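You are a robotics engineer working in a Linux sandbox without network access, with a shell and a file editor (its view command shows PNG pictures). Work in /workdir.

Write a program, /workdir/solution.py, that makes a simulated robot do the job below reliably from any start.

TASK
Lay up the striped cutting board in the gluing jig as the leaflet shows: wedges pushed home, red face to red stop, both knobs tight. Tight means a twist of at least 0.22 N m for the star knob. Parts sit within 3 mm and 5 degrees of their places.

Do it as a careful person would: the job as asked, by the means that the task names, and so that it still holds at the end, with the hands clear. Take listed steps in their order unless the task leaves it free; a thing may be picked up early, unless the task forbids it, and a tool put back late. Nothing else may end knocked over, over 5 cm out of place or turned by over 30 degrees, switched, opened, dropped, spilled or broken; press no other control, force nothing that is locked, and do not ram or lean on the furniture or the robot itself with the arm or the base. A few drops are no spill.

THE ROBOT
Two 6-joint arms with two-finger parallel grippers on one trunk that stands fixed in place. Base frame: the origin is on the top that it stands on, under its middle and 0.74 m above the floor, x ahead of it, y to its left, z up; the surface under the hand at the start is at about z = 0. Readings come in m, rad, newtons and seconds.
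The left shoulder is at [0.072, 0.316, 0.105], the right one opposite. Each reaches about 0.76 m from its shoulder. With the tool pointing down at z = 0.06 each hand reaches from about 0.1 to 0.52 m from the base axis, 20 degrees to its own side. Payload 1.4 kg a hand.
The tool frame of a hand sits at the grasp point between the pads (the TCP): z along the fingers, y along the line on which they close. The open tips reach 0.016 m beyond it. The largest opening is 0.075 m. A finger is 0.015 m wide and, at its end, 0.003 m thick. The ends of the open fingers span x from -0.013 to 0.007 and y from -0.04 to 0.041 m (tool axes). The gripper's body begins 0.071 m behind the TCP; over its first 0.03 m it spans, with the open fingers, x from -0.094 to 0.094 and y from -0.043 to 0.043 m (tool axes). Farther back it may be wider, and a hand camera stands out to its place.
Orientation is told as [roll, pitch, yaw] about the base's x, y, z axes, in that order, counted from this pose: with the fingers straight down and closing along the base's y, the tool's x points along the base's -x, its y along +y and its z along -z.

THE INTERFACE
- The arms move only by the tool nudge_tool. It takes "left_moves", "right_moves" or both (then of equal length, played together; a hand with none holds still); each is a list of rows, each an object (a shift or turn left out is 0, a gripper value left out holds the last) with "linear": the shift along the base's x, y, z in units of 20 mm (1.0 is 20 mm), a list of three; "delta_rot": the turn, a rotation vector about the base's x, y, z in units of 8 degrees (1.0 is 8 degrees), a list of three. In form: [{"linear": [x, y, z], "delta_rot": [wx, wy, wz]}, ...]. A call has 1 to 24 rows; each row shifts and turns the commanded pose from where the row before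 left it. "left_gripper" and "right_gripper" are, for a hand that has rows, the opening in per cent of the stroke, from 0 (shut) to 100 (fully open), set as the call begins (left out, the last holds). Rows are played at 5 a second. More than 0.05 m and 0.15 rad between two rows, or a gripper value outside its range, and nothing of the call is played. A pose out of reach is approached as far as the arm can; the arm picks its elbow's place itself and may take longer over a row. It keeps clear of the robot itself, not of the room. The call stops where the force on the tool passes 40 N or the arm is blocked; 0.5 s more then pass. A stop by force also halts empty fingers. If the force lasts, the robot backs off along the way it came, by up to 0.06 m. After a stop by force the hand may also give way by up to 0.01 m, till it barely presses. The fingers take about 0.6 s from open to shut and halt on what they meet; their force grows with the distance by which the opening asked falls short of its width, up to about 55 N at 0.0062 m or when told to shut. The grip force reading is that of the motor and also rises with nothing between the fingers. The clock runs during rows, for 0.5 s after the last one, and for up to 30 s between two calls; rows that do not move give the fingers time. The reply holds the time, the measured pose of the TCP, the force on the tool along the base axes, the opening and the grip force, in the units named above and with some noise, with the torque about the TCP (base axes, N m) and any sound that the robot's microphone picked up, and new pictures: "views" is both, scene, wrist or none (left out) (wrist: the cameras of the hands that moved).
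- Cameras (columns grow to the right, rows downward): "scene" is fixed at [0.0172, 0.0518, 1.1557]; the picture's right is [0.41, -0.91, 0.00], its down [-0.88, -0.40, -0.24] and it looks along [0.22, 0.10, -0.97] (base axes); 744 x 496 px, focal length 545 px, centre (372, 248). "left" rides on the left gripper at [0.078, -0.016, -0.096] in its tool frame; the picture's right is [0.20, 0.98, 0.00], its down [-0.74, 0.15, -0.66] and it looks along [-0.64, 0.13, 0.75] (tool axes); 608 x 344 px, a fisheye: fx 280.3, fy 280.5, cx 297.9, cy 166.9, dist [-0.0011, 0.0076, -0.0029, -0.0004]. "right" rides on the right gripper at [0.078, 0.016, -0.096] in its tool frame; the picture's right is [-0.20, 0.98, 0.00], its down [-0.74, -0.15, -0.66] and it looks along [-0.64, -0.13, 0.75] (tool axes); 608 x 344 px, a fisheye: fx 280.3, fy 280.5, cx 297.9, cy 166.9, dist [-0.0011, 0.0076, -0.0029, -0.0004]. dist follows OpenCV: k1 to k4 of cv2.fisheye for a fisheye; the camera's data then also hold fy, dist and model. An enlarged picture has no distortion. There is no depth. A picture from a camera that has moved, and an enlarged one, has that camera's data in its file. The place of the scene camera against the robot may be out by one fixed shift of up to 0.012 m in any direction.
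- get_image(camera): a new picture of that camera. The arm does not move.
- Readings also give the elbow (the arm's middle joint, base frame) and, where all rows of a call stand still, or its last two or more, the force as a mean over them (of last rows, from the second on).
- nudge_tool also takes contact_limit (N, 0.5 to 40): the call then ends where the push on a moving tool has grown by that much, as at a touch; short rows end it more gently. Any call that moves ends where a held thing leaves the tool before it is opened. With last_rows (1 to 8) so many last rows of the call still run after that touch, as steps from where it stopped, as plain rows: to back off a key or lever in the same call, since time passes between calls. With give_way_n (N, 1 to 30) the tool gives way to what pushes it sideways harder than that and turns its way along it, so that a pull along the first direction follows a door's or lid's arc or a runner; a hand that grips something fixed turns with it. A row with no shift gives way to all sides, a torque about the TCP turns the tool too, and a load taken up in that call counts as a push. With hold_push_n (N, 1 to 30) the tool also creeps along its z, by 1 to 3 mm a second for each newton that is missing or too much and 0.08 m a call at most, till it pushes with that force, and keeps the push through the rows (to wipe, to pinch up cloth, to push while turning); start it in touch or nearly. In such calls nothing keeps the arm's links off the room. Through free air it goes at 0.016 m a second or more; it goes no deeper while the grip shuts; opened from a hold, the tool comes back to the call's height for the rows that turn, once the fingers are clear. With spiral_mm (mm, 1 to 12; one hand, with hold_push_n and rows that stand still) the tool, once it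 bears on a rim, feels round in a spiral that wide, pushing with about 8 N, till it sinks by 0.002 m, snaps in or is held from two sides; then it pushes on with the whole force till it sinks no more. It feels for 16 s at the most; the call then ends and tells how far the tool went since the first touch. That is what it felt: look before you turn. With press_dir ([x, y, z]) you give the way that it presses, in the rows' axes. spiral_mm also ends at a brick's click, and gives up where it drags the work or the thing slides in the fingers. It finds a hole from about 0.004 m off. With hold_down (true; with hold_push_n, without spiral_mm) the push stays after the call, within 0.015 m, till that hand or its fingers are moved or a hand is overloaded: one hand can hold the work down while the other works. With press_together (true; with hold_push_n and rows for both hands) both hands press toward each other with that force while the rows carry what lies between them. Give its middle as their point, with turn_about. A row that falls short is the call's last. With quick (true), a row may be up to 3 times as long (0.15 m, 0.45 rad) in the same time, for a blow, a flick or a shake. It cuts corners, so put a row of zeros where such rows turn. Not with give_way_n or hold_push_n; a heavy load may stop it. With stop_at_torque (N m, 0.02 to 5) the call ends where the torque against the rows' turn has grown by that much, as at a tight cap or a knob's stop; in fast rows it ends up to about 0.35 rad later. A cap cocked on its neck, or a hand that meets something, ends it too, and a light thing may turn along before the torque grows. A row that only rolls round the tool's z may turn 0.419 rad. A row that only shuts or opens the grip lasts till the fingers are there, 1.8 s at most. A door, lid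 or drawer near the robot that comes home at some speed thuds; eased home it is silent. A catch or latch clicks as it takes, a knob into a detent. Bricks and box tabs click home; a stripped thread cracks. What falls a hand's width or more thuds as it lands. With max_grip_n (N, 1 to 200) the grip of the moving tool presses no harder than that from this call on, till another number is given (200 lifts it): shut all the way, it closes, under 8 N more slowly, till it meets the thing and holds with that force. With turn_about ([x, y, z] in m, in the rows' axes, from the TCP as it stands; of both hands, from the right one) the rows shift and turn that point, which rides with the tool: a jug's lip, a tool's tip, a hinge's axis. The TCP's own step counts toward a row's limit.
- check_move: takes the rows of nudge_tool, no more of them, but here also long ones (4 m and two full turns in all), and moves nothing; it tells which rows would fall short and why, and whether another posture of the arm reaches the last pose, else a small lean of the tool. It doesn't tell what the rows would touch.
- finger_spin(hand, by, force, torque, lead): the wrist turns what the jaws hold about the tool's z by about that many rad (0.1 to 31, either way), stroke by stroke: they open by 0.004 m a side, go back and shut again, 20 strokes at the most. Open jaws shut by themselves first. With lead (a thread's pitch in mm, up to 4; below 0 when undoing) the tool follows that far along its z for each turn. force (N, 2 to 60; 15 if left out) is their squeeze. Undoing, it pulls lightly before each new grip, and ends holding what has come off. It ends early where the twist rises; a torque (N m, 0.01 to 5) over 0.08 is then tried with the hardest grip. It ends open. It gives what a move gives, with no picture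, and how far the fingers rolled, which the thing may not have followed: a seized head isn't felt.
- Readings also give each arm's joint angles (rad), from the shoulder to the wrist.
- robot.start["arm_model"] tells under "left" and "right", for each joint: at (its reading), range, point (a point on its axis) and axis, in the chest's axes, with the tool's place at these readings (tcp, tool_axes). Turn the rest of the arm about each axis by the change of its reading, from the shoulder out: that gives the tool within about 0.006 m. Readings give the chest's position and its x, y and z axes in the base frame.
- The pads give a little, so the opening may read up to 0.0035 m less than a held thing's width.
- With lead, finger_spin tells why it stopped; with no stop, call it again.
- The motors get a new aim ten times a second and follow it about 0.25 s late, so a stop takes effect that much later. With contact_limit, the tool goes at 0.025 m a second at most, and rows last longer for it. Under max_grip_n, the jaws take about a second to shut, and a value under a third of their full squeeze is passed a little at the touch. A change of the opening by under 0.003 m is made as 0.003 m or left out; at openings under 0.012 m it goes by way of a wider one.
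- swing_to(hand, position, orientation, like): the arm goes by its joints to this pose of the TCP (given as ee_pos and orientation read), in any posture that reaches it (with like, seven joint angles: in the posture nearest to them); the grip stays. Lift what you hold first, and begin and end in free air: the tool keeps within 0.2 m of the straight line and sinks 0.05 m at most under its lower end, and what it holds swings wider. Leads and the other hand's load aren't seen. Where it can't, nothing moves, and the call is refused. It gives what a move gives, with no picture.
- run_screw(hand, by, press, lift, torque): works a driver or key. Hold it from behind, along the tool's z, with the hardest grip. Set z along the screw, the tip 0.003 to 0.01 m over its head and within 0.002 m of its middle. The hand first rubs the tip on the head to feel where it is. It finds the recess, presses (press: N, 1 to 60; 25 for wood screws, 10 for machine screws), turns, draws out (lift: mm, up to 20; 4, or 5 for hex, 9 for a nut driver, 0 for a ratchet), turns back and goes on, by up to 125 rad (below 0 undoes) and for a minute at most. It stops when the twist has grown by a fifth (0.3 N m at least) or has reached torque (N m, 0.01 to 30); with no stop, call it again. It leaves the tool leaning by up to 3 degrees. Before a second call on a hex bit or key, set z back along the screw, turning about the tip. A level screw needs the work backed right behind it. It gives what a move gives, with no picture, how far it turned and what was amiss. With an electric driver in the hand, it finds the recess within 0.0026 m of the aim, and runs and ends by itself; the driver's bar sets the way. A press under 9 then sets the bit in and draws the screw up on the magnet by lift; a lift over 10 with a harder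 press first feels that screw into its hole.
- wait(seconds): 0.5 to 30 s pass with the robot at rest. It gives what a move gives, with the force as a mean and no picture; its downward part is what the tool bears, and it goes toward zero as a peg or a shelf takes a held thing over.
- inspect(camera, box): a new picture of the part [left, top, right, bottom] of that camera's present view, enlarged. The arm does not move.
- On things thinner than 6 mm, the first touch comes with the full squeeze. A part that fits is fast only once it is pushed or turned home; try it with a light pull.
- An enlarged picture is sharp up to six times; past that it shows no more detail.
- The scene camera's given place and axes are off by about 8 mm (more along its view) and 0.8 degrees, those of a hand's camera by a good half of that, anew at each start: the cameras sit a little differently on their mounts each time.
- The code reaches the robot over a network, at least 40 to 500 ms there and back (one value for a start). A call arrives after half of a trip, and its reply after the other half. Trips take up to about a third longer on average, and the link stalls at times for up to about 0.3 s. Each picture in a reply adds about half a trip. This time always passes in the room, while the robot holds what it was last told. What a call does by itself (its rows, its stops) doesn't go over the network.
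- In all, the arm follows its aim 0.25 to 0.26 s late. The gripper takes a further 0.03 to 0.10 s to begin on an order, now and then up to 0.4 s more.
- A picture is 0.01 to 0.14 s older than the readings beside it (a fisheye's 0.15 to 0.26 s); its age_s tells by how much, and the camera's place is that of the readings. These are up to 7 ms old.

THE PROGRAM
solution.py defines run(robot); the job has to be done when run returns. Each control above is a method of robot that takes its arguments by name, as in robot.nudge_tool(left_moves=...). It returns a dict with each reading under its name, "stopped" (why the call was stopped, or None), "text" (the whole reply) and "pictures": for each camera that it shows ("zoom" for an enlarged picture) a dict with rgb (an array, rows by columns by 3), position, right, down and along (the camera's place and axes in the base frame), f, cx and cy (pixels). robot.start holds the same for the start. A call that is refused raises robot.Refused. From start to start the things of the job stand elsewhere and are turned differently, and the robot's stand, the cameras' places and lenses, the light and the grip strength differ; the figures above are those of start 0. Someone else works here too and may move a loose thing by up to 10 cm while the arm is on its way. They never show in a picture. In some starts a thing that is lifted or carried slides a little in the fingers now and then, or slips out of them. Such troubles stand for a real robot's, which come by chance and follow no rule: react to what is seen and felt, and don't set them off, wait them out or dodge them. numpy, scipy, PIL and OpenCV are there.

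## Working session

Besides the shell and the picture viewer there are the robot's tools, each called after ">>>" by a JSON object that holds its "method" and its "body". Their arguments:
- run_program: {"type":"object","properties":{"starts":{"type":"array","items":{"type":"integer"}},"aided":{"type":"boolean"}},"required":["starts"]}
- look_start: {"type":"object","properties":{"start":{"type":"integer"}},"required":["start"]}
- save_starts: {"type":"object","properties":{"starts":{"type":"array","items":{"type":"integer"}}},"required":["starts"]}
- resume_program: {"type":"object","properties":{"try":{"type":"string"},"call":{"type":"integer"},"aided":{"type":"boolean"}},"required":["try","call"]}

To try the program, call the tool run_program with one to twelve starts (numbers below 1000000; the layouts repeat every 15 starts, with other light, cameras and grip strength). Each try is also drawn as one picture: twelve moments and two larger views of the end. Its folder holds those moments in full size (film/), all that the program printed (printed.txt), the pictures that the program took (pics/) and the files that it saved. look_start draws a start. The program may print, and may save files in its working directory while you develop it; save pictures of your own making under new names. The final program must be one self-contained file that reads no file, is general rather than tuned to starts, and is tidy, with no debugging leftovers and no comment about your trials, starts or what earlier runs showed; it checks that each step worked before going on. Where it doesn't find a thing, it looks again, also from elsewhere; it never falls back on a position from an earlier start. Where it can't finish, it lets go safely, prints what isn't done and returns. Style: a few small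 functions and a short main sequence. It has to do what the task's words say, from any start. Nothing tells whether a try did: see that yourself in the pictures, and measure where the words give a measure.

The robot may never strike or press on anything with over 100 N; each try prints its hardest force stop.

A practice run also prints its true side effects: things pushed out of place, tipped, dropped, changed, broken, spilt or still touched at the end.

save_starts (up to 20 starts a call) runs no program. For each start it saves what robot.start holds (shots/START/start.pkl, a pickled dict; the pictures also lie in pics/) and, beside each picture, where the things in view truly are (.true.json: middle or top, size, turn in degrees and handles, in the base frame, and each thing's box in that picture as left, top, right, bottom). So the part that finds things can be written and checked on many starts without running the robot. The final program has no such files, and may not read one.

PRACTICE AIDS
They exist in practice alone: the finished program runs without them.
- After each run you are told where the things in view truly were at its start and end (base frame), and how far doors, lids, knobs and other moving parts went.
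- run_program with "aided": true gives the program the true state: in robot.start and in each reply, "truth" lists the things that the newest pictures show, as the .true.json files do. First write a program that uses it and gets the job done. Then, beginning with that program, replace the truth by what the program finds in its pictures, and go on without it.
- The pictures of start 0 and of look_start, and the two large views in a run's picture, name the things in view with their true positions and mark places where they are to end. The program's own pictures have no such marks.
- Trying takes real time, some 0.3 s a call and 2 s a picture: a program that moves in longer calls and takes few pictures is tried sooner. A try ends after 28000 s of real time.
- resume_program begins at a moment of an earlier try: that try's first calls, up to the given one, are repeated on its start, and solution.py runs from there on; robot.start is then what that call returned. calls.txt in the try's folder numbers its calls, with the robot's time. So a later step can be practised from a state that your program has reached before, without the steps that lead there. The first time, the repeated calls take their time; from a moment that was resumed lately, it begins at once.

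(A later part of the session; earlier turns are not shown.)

```bash
cd /workdir && cat src/c2.py
```

```text
# ---------------------------------------------------------------- what is known

class Filter:
    """An iterated Kalman filter whose state grows as unknowns are added."""

    def __init__(self):
        self.x, self.P = np.zeros(0), np.zeros((0, 0))

    def add(self, spread):
        self.x, self.P = np.r_[self.x, np.zeros(len(spread))], block_diag(self.P, np.diag(np.square(spread)))
        return np.arange(len(self.x) - len(spread), len(self.x))

    def renew(self, index, spread, keep=0.):
        """Forget what is known of these unknowns, but for the share to keep."""
        self.x[index] *= keep
        self.P[index] *= keep
        self.P[:, index] *= keep
        self.P[index, index] += (1 - keep ** 2) * np.square(spread)

    def slope(self, function, index):
        value = function()
        H = np.zeros((len(value), len(self.x)))
        for i in index:
            self.x[i] += 1e-3
            H[:, i] = (function() - value) / 1e-3
            self.x[i] -= 1e-3
        return value, H

    def update(self, misfit, index):
        """Take in that misfit() is zero, give or take one; tells how surprising that is."""
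        before = self.x.copy()
        for _ in range(2):
            value, H = self.slope(misfit, index)
            news, weight = value + H @ (before - self.x), inv(H @ self.P @ H.T + np.eye(len(value)))
            gain = self.P @ H.T @ weight
            self.x = before - gain @ news
        self.P = self.P - gain @ H @ self.P
        self.P = (self.P + self.P.T) / 2
        return np.sqrt(news @ weight @ news)


def lying(T, shift, turn):
    """The spread, along its own axes, of a pose on a level surface."""
    up = abs(T[2, :3]) > .7
    return np.r_[np.where(up, .3, shift), np.where(up, turn, .003)]


class Thing:
    """Something whose pose is estimated: in the room, or in the frame of the arm or the jig that holds it."""

    def __init__(self, filter_, kind, shape=None):
        self.filter, self.kind, self.shape = filter_, kind, shape or SHAPES[kind]
        self.index, self.guess, self.holder = filter_.add(np.zeros(6)), None, None

    def put(self, T, spread, holder=None):
        self.guess, self.holder = T, holder
        self.filter.renew(self.index, spread)

    def remember(self):
        """A function that takes back all that is learnt from now on."""
        saved = self.filter.x.copy(), self.filter.P.copy(), self.guess, self.holder

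        def forget():
            self.filter.x, self.filter.P, self.guess, self.holder = saved
        return forget

    @property
    def local(self):
        return self.guess @ pose(*self.filter.x[self.index])

    @property
    def T(self):
        return self.holder.T @ self.local if self.holder else self.local

    @property
    def middle(self):
        return apply(self.T, self.shape.middle)


# ---------------------------------------------------------------- the arms' build

LINKS = [(2, (0, 0, 0)), (1, (20, 0, 0)), (1, (0, 0, 264)), (1, (245, 0, 60)), (0, (0, 0, -74)), (2, (0, 0, 0))]
DOWN = pose(ry=np.pi)
FLANGE = pose(-44, 0, -166.3) @ DOWN
LOWEST = np.array([-2.58, -1.53, -.96, -3.106, -1.535, -2.059])
HIGHEST = np.array([2.58, 2.05, 1.483, -.035, 1.535, 2.059])
SAG = np.array([0, .01, .02, .13, .13, 0])


def chain(base, q):
    """The frames of the six joints and of the tool."""
    frames = [base]
    for (axis, offset), angle in zip(LINKS, q):
        frames.append(frames[-1] @ pose(*offset, *np.eye(3)[axis] * angle))
    return frames[1:] + [frames[-1] @ FLANGE]


def joints(base, T):
    """The joint angles that put the tool at T, or None."""
    W = inv(base) @ T @ inv(FLANGE)
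    heading = np.arctan2(W[1, 3], W[0, 3])
    W = pose(rz=-heading) @ W
    pitch, roll, yaw = np.arctan2(W[0, 2], W[2, 2]), -np.arcsin(W[1, 2].clip(-1, 1)), np.arctan2(W[1, 0], W[1, 1])
    r, z = W[0, 3] - 20 + 74 * np.sin(pitch), W[2, 3] + 74 * np.cos(pitch)
    upper, fore = 264, np.hypot(245, 60)
    cosine = (r * r + z * z - upper ** 2 - fore ** 2) / (2 * upper * fore)
    if abs(cosine) > 1:
        return None
    bend = np.arccos(cosine)
    shoulder = np.arctan2(r, z) - np.arctan2(fore * np.sin(bend), upper + fore * cosine)
    elbow = bend - np.arctan2(245, 60)
    return np.array([heading, shoulder, elbow, pitch - shoulder - elbow, roll, yaw])


class Linkage:
    """An arm's geometry, with the estimated errors of its joint readings, its base and its camera's mount."""
    SLACK = np.full(6, .0025)

    def __init__(self, filter_, side):
        self.filter, self.side, self.sign = filter_, side, 1 if side == 'left' else -1
        self.base, self.q, self.slack_at = pose(60, 300 * self.sign, 105), None, np.zeros(6)
        along, right = unit(np.array([-.6431, .1332 * self.sign, .7541])), unit(np.array([.2028 * self.sign, .9792, 0]))
        self.mount = pose(78.2, -16.2 * self.sign, -96)
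        self.mount[:3, :3] = np.c_[right, np.cross(along, right), along]
        self.offset, self.slack = filter_.add([.01, .015, .045, .045, .03, .04]), filter_.add(self.SLACK)
        self.sag, self.foot = filter_.add([0, .02, .04, .05, .07, 0]), filter_.add([12, 8, 6, .008, .018, .005])
        self.seat = filter_.add([7, 7, 7, .006, .006, .006])
        self.index = np.r_[self.offset, self.slack, self.sag, self.foot, self.seat]

    def loosen(self, q):
        """The errors that no model covers hold only near the posture in which they were seen."""
        self.filter.renew(self.slack, self.SLACK, np.exp(-norm(q - self.slack_at) / .6))
        self.slack_at = q

    def error(self, q):
        """What has to be added to the joint readings q."""
        x, frames = self.filter.x, np.array(chain(self.base, q))
        axes = np.array([frame[:3, axis] for frame, (axis, _) in zip(frames, LINKS)])
        lever = (apply(frames[-1], np.array([-40, 0, -100])) - frames[:-1, :3, 3]) / 1000
        return x[self.offset] + x[self.slack] + (SAG + x[self.sag]) * (axes[:, 1] * lever[:, 0] - axes[:, 0] * lever[:, 1])

    def frames(self, q=None):
        q = self.q if q is None else q
        return chain(self.base @ pose(*self.filter.x[self.foot]), q + self.error(q))

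    def tool(self, q=None):
        return self.frames(q)[-1]

    T = property(tool)

    def lens(self):
        """The camera's pose in the tool's frame."""
        return self.mount @ pose(*self.filter.x[self.seat])

    def solve(self, T, margin=.03):
        """The joint readings at which the tool is truly at T, or None if that is not within the limits."""
        true = joints(self.base @ pose(*self.filter.x[self.foot]), T)
        if true is None or (true < LOWEST - .15).any() or (true > HIGHEST + .15).any():
            return None
        q = true - self.error(true - self.filter.x[self.offset])
        return q if (q > LOWEST + margin).all() and (q < HIGHEST - margin).all() else None


# ---------------------------------------------------------------- seeing

# log(red / green), log(green / blue) and the range of log(green), each counted from the bench top's
COLOURS = {'cherry': (.49, .47, -.9, 0), 'maple': (.09, .21, -.3, .65), 'walnut': (.22, .19, -1.4, -.25),
           'padauk': (.86, .15, -1.5, -.4), 'oak': (.24, .41, -.8, .25), 'beech': (.3, .4, -.8, .35),
           'pine': (.16, .24, -.2, .5), 'red': (.98, .11, -1.3, -.3), 'white': (.03, .05, .35, .8),
           'black': (.03, .04, -2.5, -.45), 'brass': (.22, .62, -1, .3), 'orange': (.56, .76, -.5, .2),
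           'hole': (.35, .6, -2.5, -.45)}


class Picture:
    """A hand camera's picture, with the arm's readings at that moment."""

    def __init__(self, arm, data):
        self.arm, self.q, self.gap = arm, arm.q, round(arm.gap, 1)
        self.rgb = cv2.GaussianBlur(data['rgb'].astype(np.float32), (0, 0), .7)
        self.focal, self.centre = (float(data['f']), float(data['fy'])), (float(data['cx']), float(data['cy']))
        self.bend = [float(k) for k in data['dist']]
        self.mask_hand(hand(self.gap, arm.sign)[:2])

    def camera(self):
        return self.arm.tool(self.q) @ self.arm.lens()

    def view(self, thing):
        """The thing's pose as the camera sees it."""
        return inv(self.arm.lens()) @ thing.local if thing.holder is self.arm else inv(self.camera()) @ thing.T

    def unknowns(self, thing):
        """The filter's unknowns on which the view of a thing depends."""
        return np.unique(np.r_[self.arm.index, thing.index, (thing.holder or thing).index])

    def project(self, points):
        x, y, z = np.moveaxis(points, -1, 0)
        r = np.sqrt(x * x + y * y) + 1e-9
        angle = np.minimum(np.arctan2(r, z), 1.6)
        (k1, k2, k3, k4), a = self.bend, angle * angle
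        scale = angle * (1 + a * (k1 + a * (k2 + a * (k3 + a * k4)))) / r
        return np.stack([x * scale * self.focal[0] + self.centre[0], y * scale * self.focal[1] + self.centre[1]], -1)

    def mask_hand(self, shapes):
        self.clear = np.zeros(self.rgb.shape[:2], np.uint8)
        cv2.circle(self.clear, np.int32(self.centre), int(self.focal[0] * 1.09), 1, -1)
        for hull in (hull for shape in shapes for hull in shape.hulls):
            ends = apply(inv(self.arm.lens()), hull.points[hull.simplices[:, :2]])
            pixels = self.project(np.linspace(ends[:, 0], ends[:, 1], 5).reshape(-1, 3))
            cv2.fillConvexPoly(self.clear, cv2.convexHull(pixels.round().astype(np.int32)), 0)
        self.clear = cv2.erode(self.clear, np.ones((7, 7)), borderValue=0)

    def at(self, image, pixels):
        u, v = np.moveaxis(pixels + .5, -1, 0).astype(int)
        return image[v.clip(0, image.shape[0] - 1), u.clip(0, image.shape[1] - 1)]

    def tints(self):
        """The pixels' colours, counted from the bench top's, which is a lighter grey than the fingers."""
        red, green, blue = cv2.split(np.log(self.rgb + 4))
        tints = np.dstack([red - green, green - blue, green])
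        on_fingers = self.project(apply(inv(self.arm.lens()), fingers(round(self.gap)).skin[0]))
        bench = np.median(self.at(tints, on_fingers), axis=0) + (-.04, -.03, .95)
        greys = tints[(self.clear > 0) & (abs(tints - bench) < (.08, .08, .35)).all(2)]
        tints -= np.median(np.r_[greys, np.tile(bench, (3000, 1))], axis=0)
        tints[self.rgb[..., 2] > 250] = COLOURS['white'][:3]
        return tints

    @functools.lru_cache(40)
    def likeness(self, colour, blur=0):
        """How much each pixel looks like this colour, from 0 to 1; or the most within so many pixels."""
        if blur:
            return cv2.dilate(self.likeness(colour), np.ones((2 * blur + 1, 2 * blur + 1)))
        (a, b, darkest, lightest), (x, y, light), off = COLOURS[colour], cv2.split(self.tints), 0
        red, green, blue = np.moveaxis((self.rgb < 250) | (self.rgb[..., 2:] > 250), -1, 0)
        for miss, if_below, if_above in (((x - a) / (.05 + .2 * a), red, green), ((y - b) / (.06 + .17 * b), green, blue),
                                         ((light - light.clip(darkest, lightest)) / .12, green, True)):
            off = off + miss * miss * np.where(miss < 0, if_below, if_above)  # a burnt-out channel may be any brighter
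        return np.where(self.clear, 1 / (1 + off * off), .4).astype(np.float32)

    def paint_scores(self, shape, trials, count):
        """For each pose: how well the faces have their colours, and the pixels just outside do not."""
        views = (inv(self.camera()) @ trials).astype(np.float32)
        eyes = -np.einsum('kji,kj->ki', views[:, :3, :3], views[:, :3, 3])
        facing = lambda points, normals: eyes @ normals.T - (points * normals).sum(1)
        pixels = lambda points: self.project(points.astype(np.float32) @ views[:, :3, :3].transpose(0, 2, 1) + views[:, None, :3, 3])
        score, (spots, normals, colours), (rim, _, n1, n2, solid, _, _) = 1, shape.skin, shape.edges
        names = [name for name in dict.fromkeys(shape.colours) if name in COLOURS]
        for name in names:
            i = RANDOM.choice(np.flatnonzero((colours == name) & (normals @ trials[:, 2, :3].mean(0) > -.9)), count)
            j = RANDOM.choice(np.flatnonzero(shape.colours[solid] == name), count)
            inner = facing(spots[i], normals[i]).clip(0)
            outer = (facing(rim[j], n1[j]) > 0) != (facing(rim[j], n2[j]) > 0)
            own = (self.at(self.likeness(name), pixels(spots[i])) * inner).sum(1) / (inner.sum(1) + 1e-6)
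            beside = pixels(rim[j] + (3 + np.ptp(rim) / 100) * (n1[j] + n2[j]))
            spill = (self.at(self.likeness(name), beside) * (.4 + .6 * self.at(self.clear, beside)) * outer).sum(1) / (outer.sum(1) + 1)
            score = score * ((own - spill).clip(0) + .02) ** ((2 if name == names[0] else 1) / (len(names) + 1))
        return score

    def shows(self, points, view, blockers):
        """Which of these points of a thing lie in the picture with nothing before them."""
        shown = self.at(self.clear, self.project(apply(view, points))) > 0
        for shape, its_view, margin in blockers:
            shown[shown] = ~shape.hides(inv(its_view)[:3, 3], apply(inv(its_view) @ view, points[shown]), margin)
        return shown

    def outline(self, shape, view, blockers):
        """The edge points that should show: their places, directions and weights, and which lie on a rim."""
        places, along, n1, n2, _, number, count = shape.edges
        eye = inv(view)[:3, 3]
        rays, scale = unit(eye - places), self.focal[0] / norm(eye - places, axis=1)
        first, second = [(rays * n).sum(1) * scale for n in (n1, n2)]
        rim, crease = first * second < 0, (np.minimum(first, second) > .2) & ((n1 * n2).sum(1) < .7)
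        i = np.flatnonzero((rim | crease) & (count % np.ceil(2.5 / scale) == 0))
        i = i[self.shows(places[i], view, [(shape, view, .3), *blockers])]
        return places[i], along[i], 1 / np.sqrt(1 + np.bincount(number[i])[number[i]] / 4), rim[i]

    def profiles(self, places, along, view, reach, worth=None):
        """How strong an edge is across each point, and how a small move of the thing shifts that point."""
        pixels = self.project(apply(view, places))
        tangent = unit(self.project(apply(view, places + along * .01)) - pixels)
        normal = tangent @ [[0, 1], [-1, 0]]
        moves = [pose(*row) for row in np.eye(6) * 1e-4]
        slope = np.array([((self.project(apply(view @ M, places)) - pixels) * normal).sum(1) for M in moves]).T / 1e-4
        line = pixels[:, None] + np.arange(-reach - .5, reach + .6, .5)[:, None] * normal[:, None]
        colour = sum(cv2.remap(self.rgb, (line + s * tangent[:, None]).astype(np.float32), None, cv2.INTER_LINEAR)
                     for s in (-1.5, 0, 1.5)) / 3
        change = norm(colour[:, 2:] - colour[:, :-2], axis=2) / (colour.mean((1, 2))[:, None] + 40)
        return change * self.at(self.clear if worth is None else worth, line[:, 1:-1]), slope

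    def coarse_fit(self, shape, places, along, view, spread):
        """The move of the thing, within its spread, that lays the most of its outline on edges of its colours."""
        slope = self.profiles(places, along, view, 1)[1]
        reach = int(np.clip(3 * np.sqrt(((slope @ spread) * slope).sum(1)).max(), 4, 50))
        own = np.max([self.likeness(name, 2) for name in set(shape.colours) & set(COLOURS)], axis=0)
        change = self.profiles(places, along, view, reach, self.clear * (.1 + .9 * own))[0]
        change, root = change / (change + .08), np.linalg.cholesky(spread + 1e-10 * np.eye(6))
        trials = RANDOM.normal(size=(1000, 6))
        for blur in np.geomspace(reach / 3, 1, 7):
            smooth = cv2.GaussianBlur(change, (0, 1), blur) - cv2.GaussianBlur(change, (0, 1), 3 * blur + 3)
            columns = (2 * (trials @ (slope @ root).T + reach) + .5).astype(int).clip(0, 4 * reach)
            scores = smooth[np.arange(len(places)), columns].mean(1) - .002 * (trials ** 2).sum(1)
            best = trials[np.argsort(-scores)[:40]]
            trials = RANDOM.multivariate_normal(best.mean(0), 1.5 * np.cov(best.T) + 1e-4 * np.eye(6), 1000)
            trials[:40] = best
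        return root @ best[0]

    def slide(self, shape, view, spread, blockers):
        """The shift of a long part along its length that puts its ends where its edges and its colour end."""
        spine = np.array(box(np.arange(-270, 270), (0,), shape.high[2:]))
        pixels, lengths = self.project(apply(view, spine)), spine[:, 0]
        shown, chroma = self.shows(spine, view, blockers), self.at(self.tints, pixels)[:, :2]
        own = np.median(chroma[shown & (abs(lengths) < 90)], axis=0) if (shown & (abs(lengths) < 90)).any() else 0
        alike = (1 / (1 + (norm(chroma - own, axis=1) / .11) ** 4) - .5) * shown * norm(np.gradient(pixels, axis=0), axis=1)

        def score(shift):
            places, along, _, rim = self.outline(shape, view @ pose(shift), blockers)
            change = self.profiles(places, along, view @ pose(shift), 1)[0].max(1) if len(places) else np.zeros(0)
            edges = ((change / (change + .05) - .5) * np.where(rim, 1, .4)).sum()
            return edges + .4 * alike[abs(lengths - shift) < shape.high[0]].sum() - (shift / spread) ** 2 / 2
        rough = max(np.arange(-1, 1, 6 / min(3 * spread, 150)) * min(3 * spread, 150), key=score)
        return max(rough + np.arange(-12, 12, 1.2), key=score)

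    def fit(self, shape, expected, spread, blockers):
        """Fit the outline: the view found, equations for a further move, and the share of the rim that shows."""
        view, rows, lengthwise = expected, None, spread[0, 0] ** .5 * shape.long
        narrow = np.diag([3 / max(lengthwise, 3), 1, 1, 1, 1, 1])
        for turn, reach in enumerate((None, 3, 2, 3, 2, 2)):
            if turn == 3 and lengthwise > 3:
                view = view @ pose(self.slide(shape, view, lengthwise, blockers))
            places, along, weight, rim = self.outline(shape, view, blockers)
            if rim.sum() < 8:
                return view, rows, None
            if reach is None:
                view = view @ pose(*self.coarse_fit(shape, places, along, view, narrow @ spread @ narrow))
                continue
            change, slope = self.profiles(places, along, view, reach)
            left, middle, right = change[:, :-2], change[:, 1:-1], change[:, 2:]
            offsets = np.arange(-reach + .5, reach, .5)
            peaks = middle * (middle >= left) * (middle > right)
            pick = np.arange(len(places)), (peaks * np.exp(-(offsets / reach) ** 2)).argmax(1)
            shift = offsets[pick[1]] + (left - right)[pick] / np.minimum((left - 2 * middle + right)[pick], -1e-6) / 4
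            weight, step = weight * (peaks[pick] > .03) / .5, np.zeros(6)
            prior = inv(spread + 1e-10 * np.eye(6))
            for _ in range(4):
                robust = weight / np.sqrt(1 + ((shift - slope @ step) / (reach * .3)) ** 2) ** 1.5
                rows = np.c_[slope, shift] * robust[:, None]
                step = np.linalg.solve(rows[:, :6].T @ rows[:, :6] + prior,
                                       rows[:, :6].T @ rows[:, 6] - prior @ twist(inv(expected) @ view))
            view = view @ pose(*step)
            rows[:, 6] -= rows[:, :6] @ step
        return view, np.linalg.qr(rows, mode='r')[:6], ((abs(shift - slope @ step) < 1) & (weight > 0))[rim].mean()

    def measure(self, thing, others=(), least=.55):
        """Learn from a thing's edges where it and the camera are; False if it isn't there, None if it is hidden."""
        self.arm.loosen(self.q)
        filter_, index, expected = thing.filter, self.unknowns(thing), self.view(thing)
        H = filter_.slope(lambda: twist(inv(expected) @ self.view(thing)), index)[1]
        blockers = [(other.shape, self.view(other), -.5 if thing.kind == 'jig' else .7) for other in others if other is not thing]
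        view, rows, self.share = self.fit(thing.shape, expected, H @ filter_.P @ H.T, blockers)
        if self.share is None or self.share < least:
            return None if self.share is None else False
        filter_.update(lambda: rows[:, :6] @ twist(inv(view) @ self.view(thing)) - rows[:, 6], index)
        return True


def search(pictures, shape, trials, free, count):
    """The poses, with their scores, in which a shape best explains the colours; each grows out of one of the
    trials, which are frames at the shape's middle, by moves along and about the free axes."""
    def best(frames, samples, number):
        scores = np.mean([picture.paint_scores(shape, frames @ pose(*-shape.middle), samples) for picture in pictures], axis=0)
        order = np.argsort(-scores)[:number]
        return frames[order], scores[order]

    found, extent = [], shape.high - shape.low
    scale = np.r_[1, 1, 1, 2 / np.sqrt(extent @ extent - extent ** 2)] * free
    trials = best(best(trials, 12, 2000)[0], 60, 400)[0] if len(trials) else trials
    while len(trials) and len(found) < count:
        frames = trials[:1]
        for spread in np.geomspace(9, 1.3, 4 if sum(free) < 6 else 9):
            moves = poses(RANDOM.normal(size=(120, 6)) * spread * scale)
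            frames, scores = best(frames[RANDOM.integers(len(frames), size=120)] @ moves, 150, 6)
        T = frames[0] @ pose(*np.mean([twist(inv(frames[0]) @ F) for F in frames], axis=0)) @ pose(*-shape.middle)
        found.append((scores[0], T))
        trials = trials[1:][shape.distances(apply(inv(T), trials[1:, :3, 3])).min(1) > 12]
    return found
```

```bash
cd /workdir && cat src/c3.py
```

```text
# ---------------------------------------------------------------- the room

WANTED = {'jig': 1, 'walnut': 1, 'caul': 1, 'leaflet': 1, 'padauk': 1, 'maple': 2, 'cherry': 2, 'tub': 1, 'wedge': 2, 'knob': 2}
SYMMETRY = {'jig': 1, 'leaflet': 1, 'wedge': 1, 'knob': 6, 'tub': 16}


def likenesses(kind, T):
    """All the poses in which a thing looks just as it does at T."""
    turns, middle = SYMMETRY.get(kind, 2), pose(z=SHAPES[kind].middle[2])
    rolls = 4 if kind == 'walnut' else 1 + SHAPES[kind].long
    return [T @ middle @ pose(rx=2 * np.pi * i / rolls) @ pose(rz=2 * np.pi * k / turns) @ inv(middle)
            for i in range(rolls) for k in range(turns)]


def grid(centre, radius, step, heights):
    steps = np.arange(-radius, radius + 1, step)
    places = np.stack(np.meshgrid(steps, steps, heights), -1).reshape(-1, 3)
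    return places[norm(places[:, :2], axis=1) <= radius] + (*centre[:2], 0)


class Room:
    """The things on the bench, as far as they have been seen."""

    def __init__(self, robot):
        self.filter, self.things, self.fitted = Filter(), [], []
        self.wall, self.mast = Thing(self.filter, 'wall', WALL), Thing(self.filter, 'mast', MAST)
        self.mast.put(pose(), np.zeros(6))
        self.left, self.right = self.arms = [Arm(robot, self, side) for side in ('left', 'right')]

    def all(self, kind):
        return [thing for thing in self.things if thing.kind == kind]

    @property
    def jig(self):
        return self.all('jig')[0]

    def missing(self):
        return [kind for kind, count in WANTED.items() if len(self.all(kind)) < count and kind != 'tub']

    def fixtures(self):
        if not self.all('jig'):
            return [self.mast]
        self.wall.put(self.jig.T, np.zeros(6))
        return [self.mast, self.wall]

    def bare(self, picture, points, but=None):
        """Which of these points are neither in nor behind a known thing."""
        eye, free = picture.camera()[:3, 3], np.ones(len(points), bool)
        known = [(thing.shape, thing.T) for thing in self.things + self.fixtures() if thing is not but]
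        for shape, T in known + [(LIMBS[0], arm.base) for arm in self.arms]:
            free[free] = ~shape.hides(apply(inv(T), eye), apply(inv(T), points[free]), -3)
        return free

    def votes(self, pictures, thing, points, blur):
        """How many of the pictures show the thing's colour at each point, and how many show another."""
        pixels = [picture.project(apply(inv(picture.camera()), points)) for picture in pictures]
        alike = np.array([p.at(p.likeness(thing.shape.colours[0], blur), u) > .45 for p, u in zip(pictures, pixels)])
        shown = np.array([p.at(p.clear, u) > 0 for p, u in zip(pictures, pixels)]) & alike.any(0)
        for picture, row in zip(pictures, shown):
            row[row] = self.bare(picture, points[row], thing)
        return (shown & alike).sum(0), (shown & ~alike).sum(0)

    def sightings(self, picture, thing, centre, radius):
        """Where around a place the colours of one picture speak for an upright thing: (score, pose)."""
        shape, large = thing.shape, thing.shape.size > 300
        places = grid(centre, radius, 20 if large else 9, [20 if large else 1.4 * shape.middle[2]])
        masked = picture.at(picture.clear, picture.project(apply(inv(picture.camera()), places))) == 0
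        places = places[(self.votes([picture], thing, places, 2)[0] > 0) | (masked & large)]
        turns = np.arange(0, 2 * np.pi, np.clip(25 / shape.size, .12, .5))
        turns = twist(self.jig.T)[5] + np.arange(-.2, .21, .1) if thing.kind == 'leaflet' else turns
        rows = RANDOM.permutation([(x, y, shape.middle[2], 0, 0, turn) for x, y, _ in places for turn in turns])[:60000]
        return search([picture], shape, poses(rows), (1, 1, 0, 0, 0, 1), 2) if len(rows) else []

    def seek(self, pictures, thing, centre, radius, least, afresh=True):
        """Look for an upright thing by its colours, and believe the best sighting whose edges agree."""
        sightings, size = [], thing.shape.size
        for picture in pictures:
            for score, T in self.sightings(picture, thing, centre, radius):
                view, middle = inv(picture.camera()) @ T, apply(T, thing.shape.middle[None])
                yes, no = self.votes([p for p in pictures if p.arm is picture.arm], thing, middle, 7)
                trust = 1 if size > 300 else (yes[0] + 1) / (yes[0] + no[0] + 1) * min(1, 550 / norm(view[:3, 3]))
                sightings += [(score * trust, picture, view)] * int(self.bare(picture, middle, thing)[0])
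        for score, picture, view in sorted(sightings, key=lambda found: -found[0]):
            self.note('seek' if afresh else 'again', picture, thing, score, picture.camera() @ view)
            if score < least:
                break
            picture.arm.loosen(picture.q)
            forget = thing.remember()
            if afresh:
                thing.put(picture.camera() @ view, (100, 100, .3, .003, .003, 1))
            view = min(likenesses(thing.kind, view), key=lambda U: norm(twist(inv(U) @ picture.view(thing))[3:]))
            error = 50 if thing.shape.long else 3 + size / 70, 3 + size / 100, .3 if thing.kind == 'knob' else .03 + 8 / size
            surprise = self.filter.update(lambda: twist(inv(view) @ picture.view(thing))[[0, 1, 5]] / error, picture.unknowns(thing))
            if surprise < 5 and picture.measure(thing, self.things):
                return True
            self.note('fail', picture, thing, surprise, picture.camera() @ view)
            forget()
        return False

    def agreement(self, pictures, part, T):
        """Measure a part near T in all the pictures; tells how well their edges bear that out, from 0 to 1."""
        others = [(thing.shape, thing.T) for thing in self.things if thing is not part]
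        part.put(T, np.r_[4 if part.shape.long else 2, 2, 2, 4 / (part.shape.high - part.shape.low)[[2, 0, 0]]])
        shares = [picture.share for picture in pictures if picture.measure(part, self.things) is not None]
        apart_ = all(shape.distances(apply(inv(U), part.middle[None])).min() > 3 for shape, U in others)
        borne = -5 < apply(part.T, part.shape.corners)[:, 2].min() < 5 or -8 < clearance([(part.shape, part.T)], others) < 5
        return apart_ * borne * sum(shares) / (len(shares) + .4)

    def hunt(self, pictures, part, centre, radius):
        """Look for a part that may lie anyhow and on anything, where several pictures agree."""
        places = grid(centre, radius, 7, np.arange(7, 100, 7))
        yes, no = self.votes(pictures, part, places, 1)
        places, weights, results = places[yes > 2 * no], (yes - 2 * no)[yes > 2 * no] ** 3, []
        for _ in range(4 if len(places) else 0):
            centres = RANDOM.choice(places, 20000, p=weights / weights.sum())
            trials = poses(np.c_[centres, Rotation.random(20000, random_state=RANDOM).as_rotvec()])
            for score, T in search(pictures, part.shape, trials, np.ones(6), 2):
                forget = part.remember()
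                results.append((score, self.agreement(pictures, part, T), part.T))
                self.note('hunt', pictures[0], part, score, part.T, results[-1][1])
                forget()
        results = [(score * share ** 3, T) for score, share, T in results if share > .55 and score > .15]
        return bool(results) and self.agreement(pictures, part, max(results, key=lambda result: result[0])[1]) > 0

    def follow(self, picture, thing):
        """Measure a known thing again, by way of its colours if the camera's place is still in doubt."""
        expected = picture.view(thing)
        H = self.filter.slope(lambda: twist(inv(expected) @ picture.view(thing))[:2], picture.unknowns(thing))[1]
        doubt = np.sqrt(np.trace(H @ self.filter.P @ H.T))
        if doubt > 12:
            return self.seek([picture], thing, thing.middle, 3 * doubt, .65 if thing.kind in STRIPS else .5, afresh=False)
        return picture.measure(thing, self.things)

    def discover(self, pictures, kinds):
        """Find what is still wanted of these kinds."""
        for kind in kinds:
            while len(self.all(kind)) < WANTED[kind] and (kind == 'jig' or self.all('jig')):
                thing = Thing(self.filter, kind)
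                centre = (300, 0) if kind == 'jig' else apply(self.jig.T, np.array([180 if kind == 'leaflet' else -90, 0, 0]))
                if not self.seek(pictures, thing, centre, 70 if kind == 'leaflet' else 650, .25):
                    break
                self.things.append(thing)
                for picture in pictures:
                    self.follow(picture, thing)
                    if kind == 'caul':
                        self.follow(picture, self.jig)

    def refresh(self, picture, but=None):
        """Measure all that is near in this picture, and follow up loose things that have been moved."""
        for thing in self.things:
            if thing is not but and thing.kind != 'leaflet' and not thing.holder and norm(picture.view(thing)[:3, 3]) < 450:
                if self.follow(picture, thing) is False and thing.kind != 'jig' and thing not in self.fitted:
                    self.seek([picture], thing, thing.middle, 120, .6)

    def note(self, *a):
        pass
```

```bash
cd /workdir && cat src/c4.py
```

```text
# ---------------------------------------------------------------- moving

def lookout(heading, turn):
    """A high posture in which the hand's camera looks straight down."""
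    return np.array([heading, -.1, -.1, -.1, .7 * turn, -1.9 * turn])


class Arm(Linkage):
    """An arm that goes to true poses, leading its joints by as much as friction holds them back."""
    LAG, STIFFNESS = np.array([.25, .6, .6, .45, .7, .6]) * DEG, np.array([80, 80, 80, 20, 10, 10]) * 1000

    def __init__(self, robot, room, side):
        super().__init__(room.filter, side)
        self.robot, self.room, self.held = robot, room, None
        self.read(robot.start)
        self.aim = self.goal = self.q

    def read(self, reply):
        self.reply, j, s = reply, reply[f'{self.side}_joint angles'], self.sign
        self.q = np.array([-s * j[0], j[1], j[3] - np.pi / 2, j[4] - np.pi / 2, s * (j[5] - np.pi / 2), s * j[6]])
        self.gap, self.moment = reply[f'{self.side}_finger_gap'] * 1000, reply[f'{self.side}_moment'][2]
        return reply

    def nudge(self, rows, **options):
        return self.read(self.robot.nudge_tool(**{f'{self.side}_moves': rows}, **options))

    def grip(self, gap, force=200):
        self.nudge([{}] * (5 if force > 50 else 8), max_grip_n=force, **{f'{self.side}_gripper': float(np.clip(gap / .75, 0, 100))})

    def look(self):
        return Picture(self, self.nudge([{}], views='wrist')['pictures'][self.side])

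    def relax(self):
        """Command the pose in which the arm is: it stops pressing, and its command is known exactly again."""
        self.goal, reading = self.q, lambda name: self.reply[f'{self.side}_{name}']
        try:
            self.read(self.robot.swing_to(hand=self.side, position=reading('ee_pos'), orientation=reading('orientation'),
                                          like=reading('joint angles')))
            self.aim = self.goal
        except self.robot.Refused:
            self.command([self.goal], 30)

    def command(self, aims, step, **options):
        """Lead the command through these joint positions, in rows of at most step."""
        poses = [chain(self.base, self.aim)[-1]]
        for aim in aims:
            count = int(max(*apart(poses[-1], chain(self.base, aim)[-1]) / (step, .13), *abs(aim - self.aim) / .11)) + 1
            poses += [chain(self.base, q)[-1] for q in np.linspace(self.aim, aim, count + 1)[1:]]
            self.aim = aim
        rows = [{'linear': list((B - A)[:3, 3] / 20), 'delta_rot': list(twist(B @ inv(A))[3:] / (8 * DEG))}
                for A, B in zip(poses, poses[1:])] + [{}] * 2
        for first in range(0, len(rows), 24):
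            stopped = self.nudge(rows[first:first + 24], **options)['stopped']
            if stopped:
                self.aim = self.goal = self.q
                raise Trouble(f'the {self.side} arm stopped: {stopped}')

    def droop(self, q):
        """By how much the load bends each joint."""
        if not self.held:
            return np.zeros(6)
        frames = chain(self.base, q)
        middle, weight = apply(frames[-1] @ self.held.local, self.held.shape.middle), 6.4e-6 * self.held.shape.hulls[0].volume
        return np.array([np.cross(middle - T[:3, 3], (0, 0, weight)) @ T[:3, axis] for T, (axis, _) in zip(frames, LINKS)]) / self.STIFFNESS

    def lead(self, path, step=30, **options):
        """Bring the joints along this path."""
        aims, ahead = [], self.aim - self.goal
        for q in path:
            change, self.goal = q - self.goal, q
            short = self.droop(q) + self.LAG * np.sign(change) - ahead
            ahead = ahead + short * (1 - np.exp(-abs(change) / np.where(short * change > 0, .2 * DEG, 2 * DEG)))
            aims.append(np.clip(q + ahead, LOWEST, HIGHEST))
        self.command(aims, step, **options)

    def move(self, *poses, step=8, **options):
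        """Go straight to each of these poses in turn."""
        path = []
        for A, B in zip([self.tool(self.goal), *poses], poses):
            count = int(max(apart(A, B) / (step, step / 300))) + 1
            path += [self.solve(between(A, B, (k + 1) / count), -.05) for k in range(count)]
        if any(q is None for q in path):
            raise Trouble(f'a move is out of reach for the {self.side} arm')
        self.lead(path, **options)

    def settle(self, T, shifts, turns=(1, 1, 1), at=np.eye(4)):
        """Go to a pose in free air, and correct it until the frame at, which rides with the tool, misses its place
        by no more than these shifts (mm) and turns (degrees)."""
        tolerance = np.r_[shifts, np.multiply(turns, DEG)]
        if apart(self.tool(self.goal), T) @ (1, 100) > .1:
            self.move(T)
        for attempt in range(12):
            miss = twist(inv(self.tool() @ at) @ T @ at)
            better = self.solve(self.tool() @ at @ pose(*miss * (abs(miss) > tolerance / 2)) @ inv(at), -.1)
            if better is None or (abs(miss) < tolerance * max(1, attempt / 5)).all():
                break
            self.command([self.aim + (better - self.q).clip(-DEG, DEG)], 30)

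    def body(self, q, gap=None):
        """The arm's limbs, then its hand, as (shape, pose)."""
        frames = self.frames(q)
        return list(zip(LIMBS, frames)) + [(shape, frames[-1]) for shape in hand(self.gap if gap is None else gap, self.sign)]

    def obstacles(self, but=()):
        return [(thing.shape, thing.T) for thing in self.room.things + self.room.fixtures() if thing not in (self.held, *but)]

    def leeway(self, q, obstacles, gap=None, load=(), least=25):
        """How far the arm, with the (shape, pose in the tool) that it carries, is from touching anything."""
        body = self.body(q, gap)
        front = body[4:] + [(shape, body[-1][1] @ local) for shape, local in load]
        return clearance(front, body[:2], clearance(body[2:4] + front, obstacles, least))

    def route(self, goal):
        """Joint positions from here to the goal, past all that is known."""
        others = [part for arm in self.room.arms if arm is not self for part in arm.body(arm.q)]
        load = [(self.held.shape, self.held.local)] if self.held else []
        leeway = functools.partial(self.leeway, obstacles=self.obstacles() + others, load=load, least=18)
        ends = [(q, leeway(q)) for q in (self.goal, goal)]
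        for attempt in range(400):
            spread, vias = min(attempt / 60, 1), []
            for share in (RANDOM.uniform(0, .4), RANDOM.uniform(.6, 1)):
                shift = spread * RANDOM.normal((0, -.2, -.05, 0, 0, 0), (.2, .2, .25, .2, .1, .5))
                shift[3] -= shift[1] + shift[2]
                vias.append(np.clip(self.goal + share * (goal - self.goal) + shift, LOWEST + .05, HIGHEST - .05))
            path = [q for a, b in zip([self.goal, *vias], [*vias, goal])
                    for q in np.linspace(a, b, int(norm((b - a) * (1.5, 1.5, 1, .7, .6, .5)) / .08) + 2)[1:]]
            if all(leeway(q) > min(17, *[room - 1 + 40 * norm(q - end) for end, room in ends])
                   for q in RANDOM.permutation(path)):
                return [*vias, goal]
        raise Trouble(f'the {self.side} arm finds no free way')

    def travel(self, goal):
        """Go by a free way to a posture or a pose."""
        goal = goal if goal.ndim == 1 else self.solve(goal, 0)
        if goal is None:
            raise Trouble(f'a place is out of reach for the {self.side} arm')
        if norm(goal - self.goal) > .01:
            self.relax()
            self.lead(self.route(goal), 35)

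    def above(self, T, height):
        """A pose this much higher than T, leaning outward and drawn back as far as the reach demands."""
        x, y = unit((T - self.base)[:2, 3])
        for back, lean in itertools.product(np.array([0, .3, -.3, .6, -.6, 1]) * height, np.arange(0, .6, .05)):
            U = pose(*T[:3, 3] + (-x * back, -y * back, height), y * lean, -x * lean) @ pose(*-T[:3, 3]) @ T
            if self.solve(U, .04) is not None:
                return U
        return pose(z=height) @ T

    def rise(self, height):
        T = self.tool(self.goal)
        self.move(self.above(T, min(height, 35)), self.above(T, height), step=10)

    def first_free(self, poses, obstacles, gap=None):
        """The number of the first of these poses that is within reach and leaves room."""
        for number, T in enumerate(poses):
            q = self.solve(T, .04)
            if q is not None and self.leeway(q, obstacles, gap) > 5:
                return number
        raise Trouble(f'there is no room for the {self.side} hand')

    def park(self):
        """Go to a high posture at the arm's own side."""
        postures = [lookout(self.sign * heading, self.sign) for heading in (.7, .3, 0, -.3, -.6)]
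        self.travel(next((q for q in postures if self.leeway(q, self.obstacles(), least=80) > 60), postures[-1]))
```

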